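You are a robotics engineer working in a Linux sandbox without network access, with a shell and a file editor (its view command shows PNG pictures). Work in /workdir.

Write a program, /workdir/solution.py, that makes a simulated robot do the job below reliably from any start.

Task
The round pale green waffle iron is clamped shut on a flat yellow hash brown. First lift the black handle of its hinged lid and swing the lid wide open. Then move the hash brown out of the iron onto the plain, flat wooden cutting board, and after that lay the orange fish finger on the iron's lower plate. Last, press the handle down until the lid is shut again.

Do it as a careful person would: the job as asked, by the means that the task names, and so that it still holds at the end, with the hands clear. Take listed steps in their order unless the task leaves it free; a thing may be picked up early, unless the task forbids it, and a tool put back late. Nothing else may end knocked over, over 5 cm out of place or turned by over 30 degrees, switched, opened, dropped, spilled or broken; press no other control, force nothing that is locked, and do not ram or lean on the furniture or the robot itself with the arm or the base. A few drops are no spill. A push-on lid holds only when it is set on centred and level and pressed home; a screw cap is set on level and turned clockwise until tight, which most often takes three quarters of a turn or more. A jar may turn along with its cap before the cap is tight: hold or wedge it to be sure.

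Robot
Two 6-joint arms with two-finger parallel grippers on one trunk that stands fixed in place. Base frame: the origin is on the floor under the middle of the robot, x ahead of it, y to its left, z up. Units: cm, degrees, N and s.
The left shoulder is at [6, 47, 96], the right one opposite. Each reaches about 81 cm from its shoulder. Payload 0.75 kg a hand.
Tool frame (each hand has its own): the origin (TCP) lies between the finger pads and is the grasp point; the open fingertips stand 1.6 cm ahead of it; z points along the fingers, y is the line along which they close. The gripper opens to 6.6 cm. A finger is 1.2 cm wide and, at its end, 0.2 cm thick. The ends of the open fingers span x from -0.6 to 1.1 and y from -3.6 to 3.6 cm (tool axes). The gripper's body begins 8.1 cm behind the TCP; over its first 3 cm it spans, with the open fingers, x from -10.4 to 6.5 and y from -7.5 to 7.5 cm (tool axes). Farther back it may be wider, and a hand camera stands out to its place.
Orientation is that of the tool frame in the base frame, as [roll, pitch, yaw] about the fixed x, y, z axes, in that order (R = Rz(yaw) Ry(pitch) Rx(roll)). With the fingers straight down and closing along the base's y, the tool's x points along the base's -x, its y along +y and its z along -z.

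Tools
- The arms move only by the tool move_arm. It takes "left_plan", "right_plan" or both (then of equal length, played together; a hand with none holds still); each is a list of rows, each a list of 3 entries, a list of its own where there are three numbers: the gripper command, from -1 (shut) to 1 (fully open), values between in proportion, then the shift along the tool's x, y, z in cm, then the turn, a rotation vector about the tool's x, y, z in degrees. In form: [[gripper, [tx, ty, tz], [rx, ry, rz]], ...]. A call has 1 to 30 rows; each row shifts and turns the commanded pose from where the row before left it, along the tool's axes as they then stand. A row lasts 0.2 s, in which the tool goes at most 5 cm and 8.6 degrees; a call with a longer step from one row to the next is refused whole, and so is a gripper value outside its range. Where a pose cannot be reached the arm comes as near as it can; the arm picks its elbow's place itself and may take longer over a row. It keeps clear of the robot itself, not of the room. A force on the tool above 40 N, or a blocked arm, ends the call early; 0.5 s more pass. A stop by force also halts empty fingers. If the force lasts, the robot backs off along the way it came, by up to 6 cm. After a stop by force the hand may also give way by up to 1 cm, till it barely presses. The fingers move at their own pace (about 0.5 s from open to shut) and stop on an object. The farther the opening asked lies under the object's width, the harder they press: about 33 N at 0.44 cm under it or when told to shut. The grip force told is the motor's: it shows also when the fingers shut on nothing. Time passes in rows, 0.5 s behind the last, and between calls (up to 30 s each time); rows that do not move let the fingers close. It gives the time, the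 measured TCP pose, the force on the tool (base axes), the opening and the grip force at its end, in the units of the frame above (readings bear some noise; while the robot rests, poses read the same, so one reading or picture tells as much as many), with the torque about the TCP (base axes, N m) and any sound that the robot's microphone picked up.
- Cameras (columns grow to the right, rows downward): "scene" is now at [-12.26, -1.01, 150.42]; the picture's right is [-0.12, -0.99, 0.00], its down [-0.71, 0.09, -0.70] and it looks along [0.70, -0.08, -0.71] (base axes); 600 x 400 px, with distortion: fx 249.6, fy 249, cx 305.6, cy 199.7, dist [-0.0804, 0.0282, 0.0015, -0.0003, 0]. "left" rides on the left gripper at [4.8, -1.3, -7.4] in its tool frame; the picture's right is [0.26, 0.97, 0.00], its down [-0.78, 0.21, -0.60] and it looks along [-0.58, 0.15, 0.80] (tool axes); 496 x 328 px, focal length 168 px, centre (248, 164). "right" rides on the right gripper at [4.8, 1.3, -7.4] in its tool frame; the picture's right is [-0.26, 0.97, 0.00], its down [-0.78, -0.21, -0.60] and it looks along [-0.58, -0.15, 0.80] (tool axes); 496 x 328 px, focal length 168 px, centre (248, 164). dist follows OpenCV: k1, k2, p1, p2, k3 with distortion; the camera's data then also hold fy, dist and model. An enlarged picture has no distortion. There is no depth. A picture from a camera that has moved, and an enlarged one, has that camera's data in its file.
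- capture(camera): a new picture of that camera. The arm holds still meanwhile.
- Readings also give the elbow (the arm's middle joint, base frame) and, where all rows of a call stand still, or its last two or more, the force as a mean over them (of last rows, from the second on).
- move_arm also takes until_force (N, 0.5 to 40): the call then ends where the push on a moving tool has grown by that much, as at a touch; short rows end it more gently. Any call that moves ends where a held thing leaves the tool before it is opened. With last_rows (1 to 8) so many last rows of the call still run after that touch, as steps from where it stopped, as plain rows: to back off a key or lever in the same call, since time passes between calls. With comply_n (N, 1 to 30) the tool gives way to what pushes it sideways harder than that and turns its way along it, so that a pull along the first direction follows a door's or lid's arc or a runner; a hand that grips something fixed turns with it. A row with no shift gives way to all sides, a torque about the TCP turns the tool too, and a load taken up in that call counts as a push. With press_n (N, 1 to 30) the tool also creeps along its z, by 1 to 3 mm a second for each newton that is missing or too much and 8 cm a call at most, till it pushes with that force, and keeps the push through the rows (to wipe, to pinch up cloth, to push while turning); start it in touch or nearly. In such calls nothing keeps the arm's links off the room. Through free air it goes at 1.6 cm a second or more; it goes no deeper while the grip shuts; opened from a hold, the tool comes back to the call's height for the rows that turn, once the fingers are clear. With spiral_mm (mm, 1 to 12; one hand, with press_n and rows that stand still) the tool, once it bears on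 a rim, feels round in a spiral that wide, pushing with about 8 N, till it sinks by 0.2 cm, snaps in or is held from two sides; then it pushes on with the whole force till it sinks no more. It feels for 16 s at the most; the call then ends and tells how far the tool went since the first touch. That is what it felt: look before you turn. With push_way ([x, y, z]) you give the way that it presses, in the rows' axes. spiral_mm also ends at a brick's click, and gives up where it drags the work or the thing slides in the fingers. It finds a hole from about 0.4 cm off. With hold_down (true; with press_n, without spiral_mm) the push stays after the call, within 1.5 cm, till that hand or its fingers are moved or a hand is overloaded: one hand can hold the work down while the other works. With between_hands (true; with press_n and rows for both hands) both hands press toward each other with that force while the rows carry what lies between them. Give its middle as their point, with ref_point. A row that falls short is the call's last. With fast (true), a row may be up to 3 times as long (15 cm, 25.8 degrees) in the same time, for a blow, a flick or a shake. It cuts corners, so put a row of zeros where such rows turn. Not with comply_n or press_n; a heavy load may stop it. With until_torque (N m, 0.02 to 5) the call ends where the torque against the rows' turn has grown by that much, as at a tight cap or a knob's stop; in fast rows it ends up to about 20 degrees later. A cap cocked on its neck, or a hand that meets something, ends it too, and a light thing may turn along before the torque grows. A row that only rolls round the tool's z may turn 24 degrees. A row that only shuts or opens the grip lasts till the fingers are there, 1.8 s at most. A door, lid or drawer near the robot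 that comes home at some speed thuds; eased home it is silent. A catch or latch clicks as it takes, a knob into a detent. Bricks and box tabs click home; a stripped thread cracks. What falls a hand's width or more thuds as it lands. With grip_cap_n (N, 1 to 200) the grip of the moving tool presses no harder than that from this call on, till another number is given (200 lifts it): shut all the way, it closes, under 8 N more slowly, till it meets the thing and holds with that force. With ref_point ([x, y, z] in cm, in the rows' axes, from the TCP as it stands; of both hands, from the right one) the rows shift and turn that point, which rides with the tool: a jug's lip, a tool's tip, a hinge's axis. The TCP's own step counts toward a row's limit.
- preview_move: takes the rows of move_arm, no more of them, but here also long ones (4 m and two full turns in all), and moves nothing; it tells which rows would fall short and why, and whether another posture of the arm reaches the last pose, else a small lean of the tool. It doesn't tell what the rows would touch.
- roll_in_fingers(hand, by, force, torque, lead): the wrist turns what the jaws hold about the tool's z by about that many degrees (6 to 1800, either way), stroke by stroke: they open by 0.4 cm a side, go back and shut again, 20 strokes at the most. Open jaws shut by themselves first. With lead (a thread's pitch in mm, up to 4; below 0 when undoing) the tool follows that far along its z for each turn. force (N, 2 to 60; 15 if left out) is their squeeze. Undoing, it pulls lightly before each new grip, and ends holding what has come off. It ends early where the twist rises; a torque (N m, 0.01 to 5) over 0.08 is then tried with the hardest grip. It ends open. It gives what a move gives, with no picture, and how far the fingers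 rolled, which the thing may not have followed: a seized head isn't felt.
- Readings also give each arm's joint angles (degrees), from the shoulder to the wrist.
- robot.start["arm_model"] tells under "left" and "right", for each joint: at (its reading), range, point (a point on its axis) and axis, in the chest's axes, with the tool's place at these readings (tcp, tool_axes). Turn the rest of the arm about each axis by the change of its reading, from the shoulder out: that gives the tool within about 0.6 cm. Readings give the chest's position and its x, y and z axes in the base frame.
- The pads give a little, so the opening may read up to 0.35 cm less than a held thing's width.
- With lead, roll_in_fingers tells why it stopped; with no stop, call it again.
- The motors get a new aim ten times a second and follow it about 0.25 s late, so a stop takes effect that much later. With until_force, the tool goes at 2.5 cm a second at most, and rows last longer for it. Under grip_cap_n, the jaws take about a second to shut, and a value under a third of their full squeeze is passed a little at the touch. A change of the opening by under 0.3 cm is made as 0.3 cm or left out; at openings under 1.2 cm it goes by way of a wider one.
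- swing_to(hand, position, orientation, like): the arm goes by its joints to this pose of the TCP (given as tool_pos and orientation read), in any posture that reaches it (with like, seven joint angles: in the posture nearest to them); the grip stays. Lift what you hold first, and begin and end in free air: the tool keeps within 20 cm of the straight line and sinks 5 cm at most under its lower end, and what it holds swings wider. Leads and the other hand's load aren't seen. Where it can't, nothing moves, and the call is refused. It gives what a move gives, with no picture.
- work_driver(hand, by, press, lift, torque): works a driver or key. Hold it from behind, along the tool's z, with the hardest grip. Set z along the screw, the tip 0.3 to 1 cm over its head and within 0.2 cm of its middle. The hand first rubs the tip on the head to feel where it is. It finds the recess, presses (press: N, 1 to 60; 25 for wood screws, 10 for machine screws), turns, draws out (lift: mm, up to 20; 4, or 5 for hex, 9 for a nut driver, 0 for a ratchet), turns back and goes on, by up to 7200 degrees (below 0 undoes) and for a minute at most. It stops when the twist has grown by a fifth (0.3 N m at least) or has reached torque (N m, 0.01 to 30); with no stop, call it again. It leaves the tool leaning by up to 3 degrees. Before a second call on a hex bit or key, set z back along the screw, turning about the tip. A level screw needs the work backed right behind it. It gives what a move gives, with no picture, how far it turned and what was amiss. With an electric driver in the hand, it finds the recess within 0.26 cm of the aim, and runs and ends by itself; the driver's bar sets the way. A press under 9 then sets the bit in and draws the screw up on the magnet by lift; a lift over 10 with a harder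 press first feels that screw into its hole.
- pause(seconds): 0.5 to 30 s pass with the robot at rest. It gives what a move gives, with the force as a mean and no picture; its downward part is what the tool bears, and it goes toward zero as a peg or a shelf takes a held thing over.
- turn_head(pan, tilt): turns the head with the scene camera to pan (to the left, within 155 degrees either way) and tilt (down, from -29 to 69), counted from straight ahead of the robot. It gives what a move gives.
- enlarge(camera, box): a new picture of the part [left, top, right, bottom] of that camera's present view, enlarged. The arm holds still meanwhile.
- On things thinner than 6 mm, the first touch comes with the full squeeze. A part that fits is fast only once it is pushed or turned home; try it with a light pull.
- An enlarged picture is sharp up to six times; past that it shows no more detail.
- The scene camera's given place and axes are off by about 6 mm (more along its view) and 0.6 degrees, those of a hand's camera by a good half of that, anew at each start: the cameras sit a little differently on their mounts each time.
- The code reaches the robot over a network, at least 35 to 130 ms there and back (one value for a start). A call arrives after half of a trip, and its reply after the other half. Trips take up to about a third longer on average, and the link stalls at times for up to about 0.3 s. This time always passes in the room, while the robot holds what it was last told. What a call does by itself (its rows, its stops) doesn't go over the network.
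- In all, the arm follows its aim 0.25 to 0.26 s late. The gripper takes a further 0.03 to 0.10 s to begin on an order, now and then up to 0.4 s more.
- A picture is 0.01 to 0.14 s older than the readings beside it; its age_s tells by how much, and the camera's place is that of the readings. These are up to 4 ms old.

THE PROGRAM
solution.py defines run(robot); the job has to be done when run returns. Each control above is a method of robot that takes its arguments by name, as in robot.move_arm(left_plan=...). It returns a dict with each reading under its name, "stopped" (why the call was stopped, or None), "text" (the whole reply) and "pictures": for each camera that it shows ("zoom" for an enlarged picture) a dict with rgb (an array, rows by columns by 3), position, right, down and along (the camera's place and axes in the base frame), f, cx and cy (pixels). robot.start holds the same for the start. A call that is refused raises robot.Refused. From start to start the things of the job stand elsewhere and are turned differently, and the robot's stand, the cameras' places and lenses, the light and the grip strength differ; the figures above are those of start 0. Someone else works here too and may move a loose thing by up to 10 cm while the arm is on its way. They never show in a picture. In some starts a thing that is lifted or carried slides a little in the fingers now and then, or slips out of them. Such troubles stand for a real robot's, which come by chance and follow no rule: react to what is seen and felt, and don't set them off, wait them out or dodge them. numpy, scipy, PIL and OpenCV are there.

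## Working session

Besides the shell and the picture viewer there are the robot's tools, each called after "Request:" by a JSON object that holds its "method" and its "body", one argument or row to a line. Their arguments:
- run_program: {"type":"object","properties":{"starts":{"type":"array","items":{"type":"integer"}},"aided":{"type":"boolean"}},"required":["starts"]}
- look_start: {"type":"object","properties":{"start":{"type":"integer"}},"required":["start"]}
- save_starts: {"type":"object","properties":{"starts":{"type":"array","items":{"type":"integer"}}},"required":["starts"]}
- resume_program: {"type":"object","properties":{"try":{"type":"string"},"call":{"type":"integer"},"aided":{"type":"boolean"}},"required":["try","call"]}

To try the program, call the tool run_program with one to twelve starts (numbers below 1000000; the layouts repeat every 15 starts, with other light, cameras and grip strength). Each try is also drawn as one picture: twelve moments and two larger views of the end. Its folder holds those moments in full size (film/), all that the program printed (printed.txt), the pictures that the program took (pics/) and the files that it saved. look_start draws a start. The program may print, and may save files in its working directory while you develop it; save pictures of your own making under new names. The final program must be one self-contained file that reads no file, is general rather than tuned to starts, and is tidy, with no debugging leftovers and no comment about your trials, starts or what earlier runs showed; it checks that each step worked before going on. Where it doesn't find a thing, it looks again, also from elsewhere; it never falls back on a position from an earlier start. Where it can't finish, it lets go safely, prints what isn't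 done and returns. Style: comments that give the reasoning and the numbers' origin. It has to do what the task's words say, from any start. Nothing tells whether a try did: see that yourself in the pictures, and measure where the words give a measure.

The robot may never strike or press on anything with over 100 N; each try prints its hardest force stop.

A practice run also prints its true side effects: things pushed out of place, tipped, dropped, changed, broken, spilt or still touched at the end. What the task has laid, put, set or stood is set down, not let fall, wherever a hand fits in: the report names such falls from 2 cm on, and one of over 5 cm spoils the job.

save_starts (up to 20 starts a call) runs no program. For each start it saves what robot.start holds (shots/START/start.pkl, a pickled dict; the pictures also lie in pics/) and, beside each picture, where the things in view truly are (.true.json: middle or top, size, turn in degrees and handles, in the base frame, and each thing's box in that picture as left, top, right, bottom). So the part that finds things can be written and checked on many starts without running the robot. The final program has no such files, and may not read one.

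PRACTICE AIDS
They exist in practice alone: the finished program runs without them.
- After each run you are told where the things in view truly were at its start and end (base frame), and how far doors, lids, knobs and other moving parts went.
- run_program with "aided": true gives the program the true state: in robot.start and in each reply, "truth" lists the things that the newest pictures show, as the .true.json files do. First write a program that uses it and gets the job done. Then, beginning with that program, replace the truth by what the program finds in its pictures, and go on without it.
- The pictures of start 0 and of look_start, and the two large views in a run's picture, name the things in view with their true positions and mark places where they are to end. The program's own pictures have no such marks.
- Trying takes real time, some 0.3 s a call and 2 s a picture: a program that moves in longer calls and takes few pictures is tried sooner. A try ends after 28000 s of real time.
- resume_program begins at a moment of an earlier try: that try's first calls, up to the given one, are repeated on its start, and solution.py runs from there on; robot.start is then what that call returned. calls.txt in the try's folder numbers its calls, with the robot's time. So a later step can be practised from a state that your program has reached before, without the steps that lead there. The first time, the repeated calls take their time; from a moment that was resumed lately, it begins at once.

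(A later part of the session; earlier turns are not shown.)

View /workdir/tmp/sw.png

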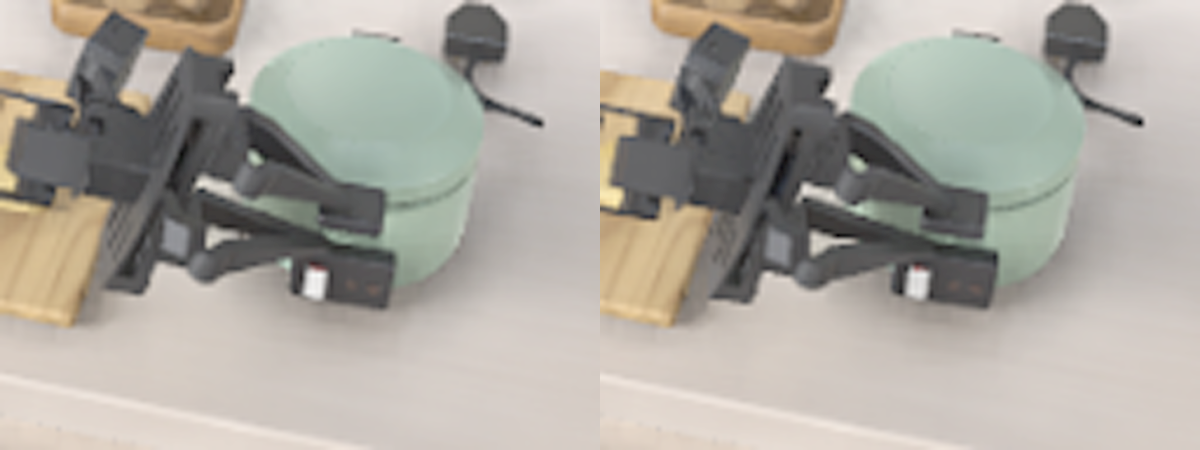

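Request:
{"method": "run_program", "body": {
  "starts": [72,73,74,1009,2024,3039,4051,5060,6073,7088,8104,9117]
}}

```text
start 72: the program ran to its end; ended at 177 s after 125 calls; force stops 0; side effects: none; picture: runs/031_start72/film.png
truly, at the start (base frame, cm): waffle iron lid middle [46.8, 2.0, 99.5], turned to -0.0 degrees (shut 0.0, open 100.0); small wooden board top [44.0, 23.0, 92.2], turned 0.0 degrees; fish finger middle [52.1, -13.3, 91.8], turned 115.0 degrees; small wooden board middle [44.0, 23.0, 91.6], turned 0.0 degrees; juice glass middle [63.0, 59.0, 95.3], turned -90.0 degrees
truly, at the end (base frame, cm): waffle iron lid middle [46.8, 2.0, 99.5], turned to -0.0 degrees (shut 0.0, open 100.0); hash brown middle [43.6, 23.1, 93.0], turned -90.0 degrees; small wooden board top [44.0, 23.0, 92.2], turned 0.0 degrees; fish finger middle [47.0, 2.1, 96.6], turned 50.0 degrees; waffle iron top [47.1, 2.0, 95.8], turned -90.0 degrees; small wooden board middle [44.0, 23.0, 91.6], turned 0.0 degrees; juice glass middle [63.0, 59.0, 95.3], turned -90.0 degrees
truly, parts that move: waffle iron lid turns from 0 (shut) to 100 (open) degrees: -0 at the start, -0 to 98.2 on the way, -0 at the end; waffle iron switch turns from -11 (shut) to 11 (open) degrees: -11 at the start, -11 to -11 on the way, -11 at the end; baking unit top drawer slides from 0 (shut) to 370 (open) mm: 0 at the start, 0 to 0 on the way, 0 at the end; vacuum canister pump slides from 0 (shut) to 26 (open) mm: -0 at the start, -0 to -0 on the way, -0 at the end
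Done.

start 73: the program ran to its end; ended at 179 s after 123 calls; force stops 0; side effects: none; picture: runs/031_start73/film.png
truly, at the start (base frame, cm): waffle iron lid middle [46.8, 2.0, 99.5], turned to -0.0 degrees (shut 0.0, open 100.0); small wooden board top [44.0, 23.0, 92.2], turned 0.0 degrees; fish finger middle [49.9, -12.7, 91.8], turned -23.0 degrees; small wooden board middle [44.0, 23.0, 91.6], turned 0.0 degrees; juice glass middle [63.0, 59.0, 95.3], turned -90.0 degrees
truly, at the end (base frame, cm): waffle iron lid middle [46.8, 1.9, 99.5], turned to -0.0 degrees (shut 0.0, open 100.0); hash brown middle [44.3, 23.3, 93.0], turned -90.0 degrees; small wooden board top [44.2, 23.3, 92.2], turned 0.0 degrees; fish finger middle [47.2, 2.0, 96.6], turned 49.0 degrees; waffle iron top [47.0, 1.9, 95.8], turned -90.0 degrees; small wooden board middle [44.2, 23.3, 91.6], turned 0.0 degrees; juice glass middle [63.0, 59.0, 95.3], turned -90.0 degrees
truly, parts that move: waffle iron lid turns from 0 (shut) to 100 (open) degrees: -0 at the start, -0 to 98.5 on the way, -0 at the end; waffle iron switch turns from -11 (shut) to 11 (open) degrees: -11 at the start, -11 to -11 on the way, -11 at the end; baking unit top drawer slides from 0 (shut) to 370 (open) mm: 0 at the start, 0 to 0 on the way, 0 at the end; vacuum canister pump slides from 0 (shut) to 26 (open) mm: -0 at the start, -0 to -0 on the way, -0 at the end
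Done.

start 74: the program ran to its end; ended at 187 s after 137 calls; force stops 0; side effects: none; picture: runs/031_start74/film.png
truly, at the start (base frame, cm): waffle iron lid middle [46.8, 7.0, 99.5], turned to -0.0 degrees (shut 0.0, open 100.0); small wooden board top [44.0, 28.0, 92.2], turned 0.0 degrees; fish finger middle [34.4, -6.0, 91.8], turned 130.0 degrees; small wooden board middle [44.0, 28.0, 91.6], turned 0.0 degrees; juice glass middle [63.0, 64.0, 95.3], turned -90.0 degrees
truly, at the end (base frame, cm): waffle iron lid middle [46.6, 6.9, 99.5], turned to 0.0 degrees (shut 0.0, open 100.0); hash brown middle [44.1, 28.1, 93.0], turned -83.0 degrees; small wooden board top [44.0, 28.0, 92.2], turned 0.0 degrees; fish finger middle [46.7, 6.9, 96.6], turned 138.0 degrees; waffle iron top [46.9, 6.9, 95.8], turned -90.0 degrees; small wooden board middle [44.0, 28.0, 91.6], turned 0.0 degrees; waffle iron switch middle [38.3, 8.2, 93.6], turned to -11.0 degrees (shut -11.0, open 11.0)
truly, parts that move: waffle iron lid turns from 0 (shut) to 100 (open) degrees: -0 at the start, -0 to 98 on the way, 0 at the end; waffle iron switch turns from -11 (shut) to 11 (open) degrees: -11 at the start, -11 to -11 on the way, -11 at the end; baking unit top drawer slides from 0 (shut) to 370 (open) mm: 0 at the start, 0 to 0 on the way, 0 at the end; vacuum canister pump slides from 0 (shut) to 26 (open) mm: -0 at the start, -0 to -0 on the way, -0 at the end
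Done.

start 1009: the program ran to its end; ended at 175 s after 129 calls; force stops 0; side effects: none; picture: runs/031_start1009/film.png
truly, at the start (base frame, cm): waffle iron lid middle [46.8, 2.0, 99.5], turned to -0.0 degrees (shut 0.0, open 100.0); small wooden board top [44.0, 23.0, 92.2], turned 0.0 degrees; fish finger middle [39.4, -12.8, 91.8], turned 30.0 degrees; small wooden board middle [44.0, 23.0, 91.6], turned 0.0 degrees; juice glass middle [63.0, 59.0, 95.3], turned -90.0 degrees
truly, at the end (base frame, cm): waffle iron lid middle [46.8, 2.0, 99.5], turned to -0.0 degrees (shut 0.0, open 100.0); hash brown middle [44.2, 23.2, 93.0], turned -89.0 degrees; small wooden board top [44.0, 23.0, 92.2], turned 0.0 degrees; fish finger middle [47.0, 2.1, 96.6], turned 51.0 degrees; waffle iron top [47.0, 2.0, 95.8], turned -90.0 degrees; small wooden board middle [44.0, 23.0, 91.6], turned 0.0 degrees; juice glass middle [63.0, 59.0, 95.3], turned -90.0 degrees
truly, parts that move: waffle iron lid turns from 0 (shut) to 100 (open) degrees: -0 at the start, -0 to 97.4 on the way, -0 at the end; waffle iron switch turns from -11 (shut) to 11 (open) degrees: -11 at the start, -11 to -11 on the way, -11 at the end; baking unit top drawer slides from 0 (shut) to 370 (open) mm: 0 at the start, 0 to 0 on the way, 0 at the end; vacuum canister pump slides from 0 (shut) to 26 (open) mm: -0 at the start, -0 to -0 on the way, -0 at the end
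Done.

start 2024: the program ran to its end; ended at 190 s after 144 calls; force stops 0; side effects: none; picture: runs/031_start2024/film.png
truly, at the start (base frame, cm): waffle iron lid middle [46.8, 7.0, 99.5], turned to -0.0 degrees (shut 0.0, open 100.0); small wooden board top [44.0, 28.0, 92.2], turned 0.0 degrees; fish finger middle [34.4, -6.0, 91.8], turned 130.0 degrees; waffle iron top [47.0, 7.0, 95.8], turned -90.0 degrees; small wooden board middle [44.0, 28.0, 91.6], turned 0.0 degrees; juice glass middle [63.0, 64.0, 95.3], turned -90.0 degrees
truly, at the end (base frame, cm): waffle iron lid middle [46.2, 6.1, 99.5], turned to -0.0 degrees (shut 0.0, open 100.0); hash brown middle [44.2, 27.9, 93.0], turned -86.0 degrees; small wooden board top [44.0, 28.0, 92.2], turned 0.0 degrees; fish finger middle [46.4, 6.2, 96.6], turned 140.0 degrees; waffle iron top [46.5, 6.2, 95.8], turned -88.0 degrees; small wooden board middle [44.0, 28.0, 91.6], turned 0.0 degrees; waffle iron switch middle [37.9, 7.3, 93.6], turned to -11.0 degrees (shut -11.0, open 11.0); walnut middle [62.8, 25.5, 92.9], turned -120.0 degrees; juice glass middle [63.0, 64.0, 95.3], turned -90.0 degrees
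truly, parts that move: waffle iron lid turns from 0 (shut) to 100 (open) degrees: -0 at the start, -0 to 97.9 on the way, -0 at the end; waffle iron switch turns from -11 (shut) to 11 (open) degrees: -11 at the start, -11 to -11 on the way, -11 at the end; baking unit top drawer slides from 0 (shut) to 370 (open) mm: 0 at the start, 0 to 0 on the way, 0 at the end; vacuum canister pump slides from 0 (shut) to 26 (open) mm: -0 at the start, -0 to -0 on the way, -0 at the end
Trying again: the fish finger is not where it was
Done.

start 3039: the program ran to its end; ended at 182 s after 138 calls; force stops 0; side effects: none; picture: runs/031_start3039/film.png
truly, at the start (base frame, cm): waffle iron lid middle [51.8, -3.0, 99.5], turned to -0.0 degrees (shut 0.0, open 100.0); small wooden board top [49.0, 18.0, 92.2], turned 0.0 degrees; fish finger middle [45.2, -18.5, 91.8], turned 50.0 degrees; small wooden board middle [49.0, 18.0, 91.6], turned 0.0 degrees; juice glass middle [68.0, 54.0, 95.3], turned -90.0 degrees
truly, at the end (base frame, cm): waffle iron lid middle [51.6, -2.5, 99.5], turned to -0.0 degrees (shut 0.0, open 100.0); hash brown middle [48.8, 18.4, 93.0], turned -93.0 degrees; small wooden board top [49.0, 18.0, 92.2], turned 0.0 degrees; small wooden board middle [49.0, 18.0, 91.6], turned 0.0 degrees; juice glass middle [68.0, 54.0, 95.3], turned -90.0 degrees
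truly, parts that move: waffle iron lid turns from 0 (shut) to 100 (open) degrees: -0 at the start, -0 to 96.9 on the way, -0 at the end; waffle iron switch turns from -11 (shut) to 11 (open) degrees: -11 at the start, -11 to -11 on the way, -11 at the end; baking unit top drawer slides from 0 (shut) to 370 (open) mm: 0 at the start, 0 to 0 on the way, 0 at the end
Done.

start 4051: the program ran to its end; ended at 181 s after 135 calls; force stops 0; side effects: none; picture: runs/031_start4051/film.png
truly, at the start (base frame, cm): waffle iron lid middle [46.8, 7.0, 99.5], turned to -0.0 degrees (shut 0.0, open 100.0); small wooden board top [44.0, 28.0, 92.2], turned 0.0 degrees; fish finger middle [33.1, -7.0, 91.8], turned -142.0 degrees; small wooden board middle [44.0, 28.0, 91.6], turned 0.0 degrees; juice glass middle [63.0, 64.0, 95.3], turned -90.0 degrees
truly, at the end (base frame, cm): waffle iron lid middle [46.4, 6.4, 99.5], turned to -0.0 degrees (shut 0.0, open 100.0); hash brown middle [44.3, 28.4, 93.0], turned -84.0 degrees; small wooden board top [44.1, 28.2, 92.2], turned 0.0 degrees; fish finger middle [46.5, 6.1, 96.6], turned -126.0 degrees; waffle iron top [46.6, 6.4, 95.8], turned -88.0 degrees; small wooden board middle [44.1, 28.2, 91.6], turned 0.0 degrees; juice glass middle [63.0, 64.0, 95.3], turned -90.0 degrees; waffle iron switch middle [38.1, 7.6, 93.6], turned to -11.0 degrees (shut -11.0, open 11.0)
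truly, parts that move: waffle iron lid turns from 0 (shut) to 100 (open) degrees: -0 at the start, -0 to 97.7 on the way, -0 at the end; waffle iron switch turns from -11 (shut) to 11 (open) degrees: -11 at the start, -11 to -11 on the way, -11 at the end; baking unit top drawer slides from 0 (shut) to 370 (open) mm: 0 at the start, 0 to 0 on the way, 0 at the end; vacuum canister pump slides from 0 (shut) to 26 (open) mm: -0 at the start, -0 to -0 on the way, -0 at the end
Done.

start 5060: the program ran to its end; ended at 183 s after 137 calls; force stops 0; side effects: none; picture: runs/031_start5060/film.png
truly, at the start (base frame, cm): waffle iron lid middle [46.8, 2.0, 99.5], turned to -0.0 degrees (shut 0.0, open 100.0); small wooden board top [44.0, 23.0, 92.2], turned 0.0 degrees; fish finger middle [34.8, -10.6, 91.8], turned 121.0 degrees; small wooden board middle [44.0, 23.0, 91.6], turned 0.0 degrees; juice glass middle [63.0, 59.0, 95.3], turned -90.0 degrees
truly, at the end (base frame, cm): waffle iron lid middle [47.0, 2.1, 99.5], turned to -0.0 degrees (shut 0.0, open 100.0); hash brown middle [43.8, 23.1, 93.0], turned -91.0 degrees; small wooden board top [44.0, 23.0, 92.2], turned 0.0 degrees; fish finger middle [47.0, 2.0, 96.6], turned 133.0 degrees; waffle iron top [47.2, 2.1, 95.8], turned -90.0 degrees; small wooden board middle [44.0, 23.0, 91.6], turned 0.0 degrees; juice glass middle [63.0, 59.0, 95.3], turned -90.0 degrees
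truly, parts that move: waffle iron lid turns from 0 (shut) to 100 (open) degrees: -0 at the start, -0 to 96.5 on the way, -0 at the end; waffle iron switch turns from -11 (shut) to 11 (open) degrees: -11 at the start, -11 to -11 on the way, -11 at the end; baking unit top drawer slides from 0 (shut) to 370 (open) mm: 0 at the start, 0 to 0 on the way, 0 at the end; vacuum canister pump slides from 0 (shut) to 26 (open) mm: -0 at the start, -0 to -0 on the way, -0 at the end; utensil unit top drawer slides from 0 (shut) to 370 (open) mm: 0 at the start, 0 to 0 on the way, 0 at the end
Done.

start 6073: the program ran to its end; ended at 183 s after 130 calls; force stops 0; side effects: none; picture: runs/031_start6073/film.png
truly, at the start (base frame, cm): waffle iron lid middle [46.8, 2.0, 99.5], turned to -0.0 degrees (shut 0.0, open 100.0); small wooden board top [44.0, 23.0, 92.2], turned 0.0 degrees; fish finger middle [49.9, -12.7, 91.8], turned -23.0 degrees; small wooden board middle [44.0, 23.0, 91.6], turned 0.0 degrees; juice glass middle [63.0, 59.0, 95.3], turned -90.0 degrees
truly, at the end (base frame, cm): waffle iron lid middle [46.8, 2.0, 99.5], turned to 0.1 degrees (shut 0.0, open 100.0); hash brown middle [44.0, 22.9, 93.0], turned -90.0 degrees; small wooden board top [44.0, 23.0, 92.2], turned 0.0 degrees; fish finger middle [46.8, 2.1, 96.6], turned 49.0 degrees; waffle iron top [47.0, 2.0, 95.8], turned -90.0 degrees; small wooden board middle [44.0, 23.0, 91.6], turned 0.0 degrees; juice glass middle [63.0, 59.0, 95.3], turned -90.0 degrees; utensil unit top drawer middle [49.5, 61.8, 77.1], slid to 0.0 (shut 0.0, open 37.0)
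truly, parts that move: waffle iron lid turns from 0 (shut) to 100 (open) degrees: -0 at the start, -0 to 97 on the way, 0.1 at the end; waffle iron switch turns from -11 (shut) to 11 (open) degrees: -11 at the start, -11 to -11 on the way, -11 at the end; baking unit top drawer slides from 0 (shut) to 370 (open) mm: 0 at the start, 0 to 0 on the way, 0 at the end; vacuum canister pump slides from 0 (shut) to 26 (open) mm: -0 at the start, -0 to -0 on the way, -0 at the end; utensil unit top drawer slides from 0 (shut) to 370 (open) mm: 0 at the start, 0 to 0 on the way, 0 at the end
Done.

start 7088: the program ran to its end; ended at 178 s after 137 calls; force stops 0; side effects: none; picture: runs/031_start7088/film.png
truly, at the start (base frame, cm): waffle iron lid middle [46.8, 2.0, 99.5], turned to -0.0 degrees (shut 0.0, open 100.0); small wooden board top [44.0, 23.0, 92.2], turned 0.0 degrees; fish finger middle [34.7, -15.0, 91.8], turned -14.0 degrees; small wooden board middle [44.0, 23.0, 91.6], turned 0.0 degrees; juice glass middle [63.0, 59.0, 95.3], turned -90.0 degrees
truly, at the end (base frame, cm): waffle iron lid middle [46.7, 2.4, 99.5], turned to -0.0 degrees (shut 0.0, open 100.0); hash brown middle [44.2, 22.4, 93.0], turned -93.0 degrees; small wooden board top [44.1, 23.2, 92.2], turned 0.0 degrees; fish finger middle [46.9, 2.6, 96.6], turned 50.0 degrees; waffle iron top [46.9, 2.4, 95.8], turned -92.0 degrees; small wooden board middle [44.1, 23.2, 91.6], turned 0.0 degrees; juice glass middle [63.0, 59.0, 95.3], turned -90.0 degrees; utensil unit top drawer middle [49.5, 61.8, 77.1], slid to 0.0 (shut 0.0, open 37.0)
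truly, parts that move: waffle iron lid turns from 0 (shut) to 100 (open) degrees: -0 at the start, -0 to 96.2 on the way, -0 at the end; waffle iron switch turns from -11 (shut) to 11 (open) degrees: -11 at the start, -11 to -11 on the way, -11 at the end; baking unit top drawer slides from 0 (shut) to 370 (open) mm: 0 at the start, 0 to 0 on the way, 0 at the end; vacuum canister pump slides from 0 (shut) to 26 (open) mm: -0 at the start, -0 to -0 on the way, -0 at the end; utensil unit top drawer slides from 0 (shut) to 370 (open) mm: 0 at the start, 0 to 0 on the way, 0 at the end
Done.

start 8104: the program ran to its end; ended at 186 s after 137 calls; force stops 0; side effects: none; picture: runs/031_start8104/film.png
truly, at the start (base frame, cm): waffle iron lid middle [46.8, 2.0, 99.5], turned to -0.0 degrees (shut 0.0, open 100.0); small wooden board top [44.0, 23.0, 92.2], turned 0.0 degrees; fish finger middle [39.4, -12.8, 91.8], turned 30.0 degrees; small wooden board middle [44.0, 23.0, 91.6], turned 0.0 degrees; juice glass middle [63.0, 59.0, 95.3], turned -90.0 degrees
truly, at the end (base frame, cm): waffle iron lid middle [46.9, 2.0, 99.5], turned to -0.0 degrees (shut 0.0, open 100.0); hash brown middle [44.2, 23.3, 93.0], turned -90.0 degrees; small wooden board top [44.0, 23.0, 92.2], turned 0.0 degrees; fish finger middle [47.0, 2.1, 96.6], turned 50.0 degrees; waffle iron top [47.1, 2.0, 95.8], turned -90.0 degrees; small wooden board middle [44.0, 23.0, 91.6], turned 0.0 degrees; juice glass middle [63.0, 59.0, 95.3], turned -90.0 degrees
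truly, parts that move: waffle iron lid turns from 0 (shut) to 100 (open) degrees: -0 at the start, -0 to 97.5 on the way, -0 at the end; waffle iron switch turns from -11 (shut) to 11 (open) degrees: -11 at the start, -11 to -11 on the way, -11 at the end; baking unit top drawer slides from 0 (shut) to 370 (open) mm: 0 at the start, 0 to 0 on the way, 0 at the end; vacuum canister pump slides from 0 (shut) to 26 (open) mm: -0 at the start, -0 to -0 on the way, -0 at the end; utensil unit top drawer slides from 0 (shut) to 370 (open) mm: 0 at the start, 0 to 0 on the way, 0 at the end
Done.

start 9117: the program ran to its end; ended at 186 s after 128 calls; force stops 0; side effects: none; picture: runs/031_start9117/film.png
truly, at the start (base frame, cm): waffle iron lid middle [46.8, 2.0, 99.5], turned to -0.0 degrees (shut 0.0, open 100.0); small wooden board top [44.0, 23.0, 92.2], turned 0.0 degrees; fish finger middle [52.1, -13.3, 91.8], turned 115.0 degrees; small wooden board middle [44.0, 23.0, 91.6], turned 0.0 degrees; juice glass middle [63.0, 59.0, 95.3], turned -90.0 degrees
truly, at the end (base frame, cm): waffle iron lid middle [46.5, 1.6, 99.5], turned to 0.0 degrees (shut 0.0, open 100.0); hash brown middle [43.8, 23.2, 93.0], turned -91.0 degrees; small wooden board top [44.0, 23.0, 92.2], turned 0.0 degrees; fish finger middle [46.6, 1.6, 96.6], turned 51.0 degrees; waffle iron top [46.7, 1.7, 95.8], turned -88.0 degrees; small wooden board middle [44.0, 23.0, 91.6], turned 0.0 degrees; juice glass middle [63.0, 59.0, 95.3], turned -90.0 degrees
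truly, parts that move: waffle iron lid turns from 0 (shut) to 100 (open) degrees: -0 at the start, -0 to 98.5 on the way, 0 at the end; waffle iron switch turns from -11 (shut) to 11 (open) degrees: -11 at the start, -11 to -11 on the way, -11 at the end; baking unit top drawer slides from 0 (shut) to 370 (open) mm: 0 at the start, 0 to 0 on the way, 0 at the end; vacuum canister pump slides from 0 (shut) to 26 (open) mm: -0 at the start, -0 to -0 on the way, -0 at the end
Done.
```

```bash
cd /workdir && python3 - <<'EOF'
import glob,cv2,numpy as np
tiles=[]
def tile(p,text,crop=None):
    im=cv2.imread(p)
    if crop: im=im[crop]
    im=cv2.resize(im,(300,200)); cv2.putText(im,text,(3,14),0,0.45,(0,0,255),1); return im
def groups(r):
    P=sorted(glob.glob(f'{r}/pics/*.png')); kinds=[p.split('_')[-1][:-4] for p in P]; G=[];cur=[]
    for i,k in enumerate(kinds[3:],3):
        if k in('left','right'): cur.append(i)
        elif cur: G.append(cur);cur=[]
    return P,kinds,G
for r in sorted(glob.glob('runs/031_*')):
    P,kinds,G=groups(r); tiles.append(tile(P[G[-1][0]-1],r[9:]+' before shutting'))
P,kinds,G=groups('runs/031_start2024'); c=np.s_[130:370,170:530]
last=lambda i:max(j for j in range(i) if kinds[j]=='scene')
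tiles+=[tile(P[last(G[2][0])],'2024 before 1st try',c),tile(P[last(G[3][0])],'2024 before 2nd try',c)]
P,kinds,G=groups('runs/031_start3039')
tiles+=[tile(P[last(G[-1][0])],'3039 scene before shutting',c),tile(P[last(len(P))],'3039 end',c)]
cv2.imwrite('tmp/chk.png',np.vstack([np.hstack(tiles[i:i+4]) for i in range(0,16,4)]))
EOF
cmp solution.py runs/031_start9117/solution.py && echo "solution.py is the tried file"; grep -n -i "dbg\|open(\|pickle\|truth\|earlier\|trial" solution.py; python3 -m pyflakes solution.py 2>&1 | head -3
```

```text
solution.py is the tried file
858:    def stands_open(self):
python3.13: No module named pyflakes
```

View /workdir/tmp/chk.png

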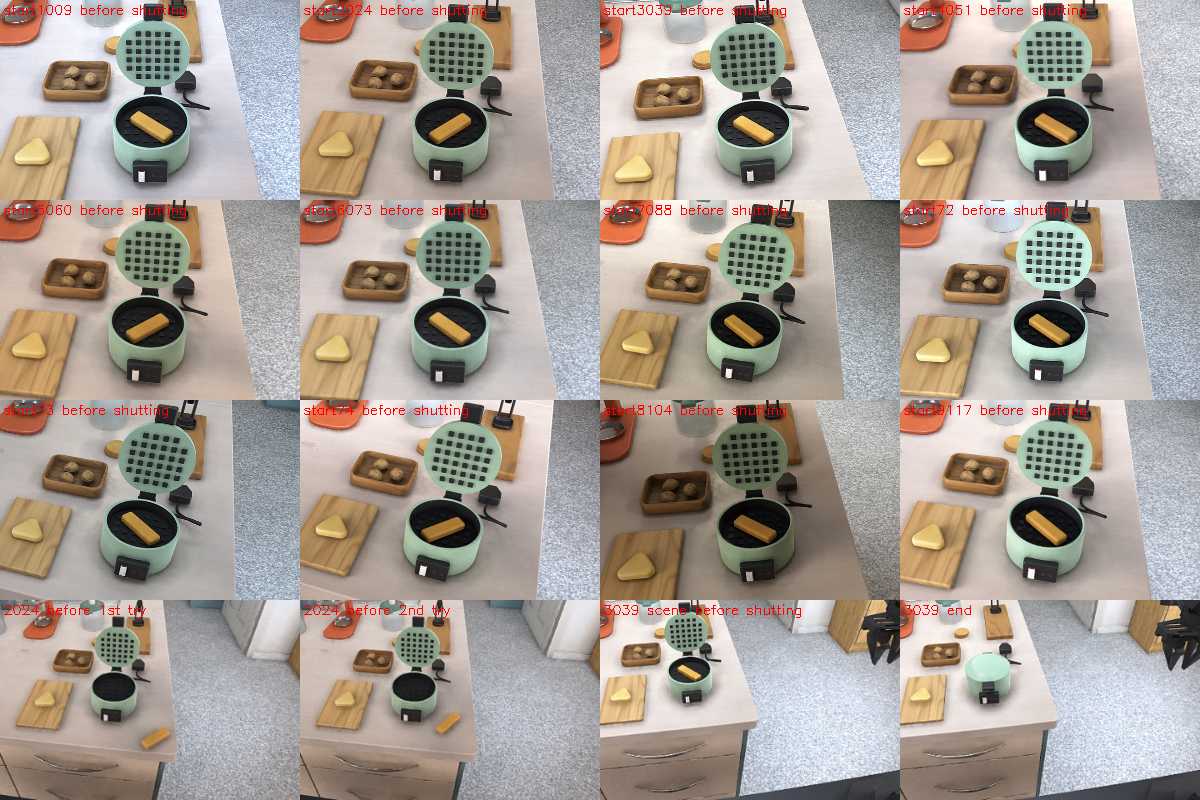

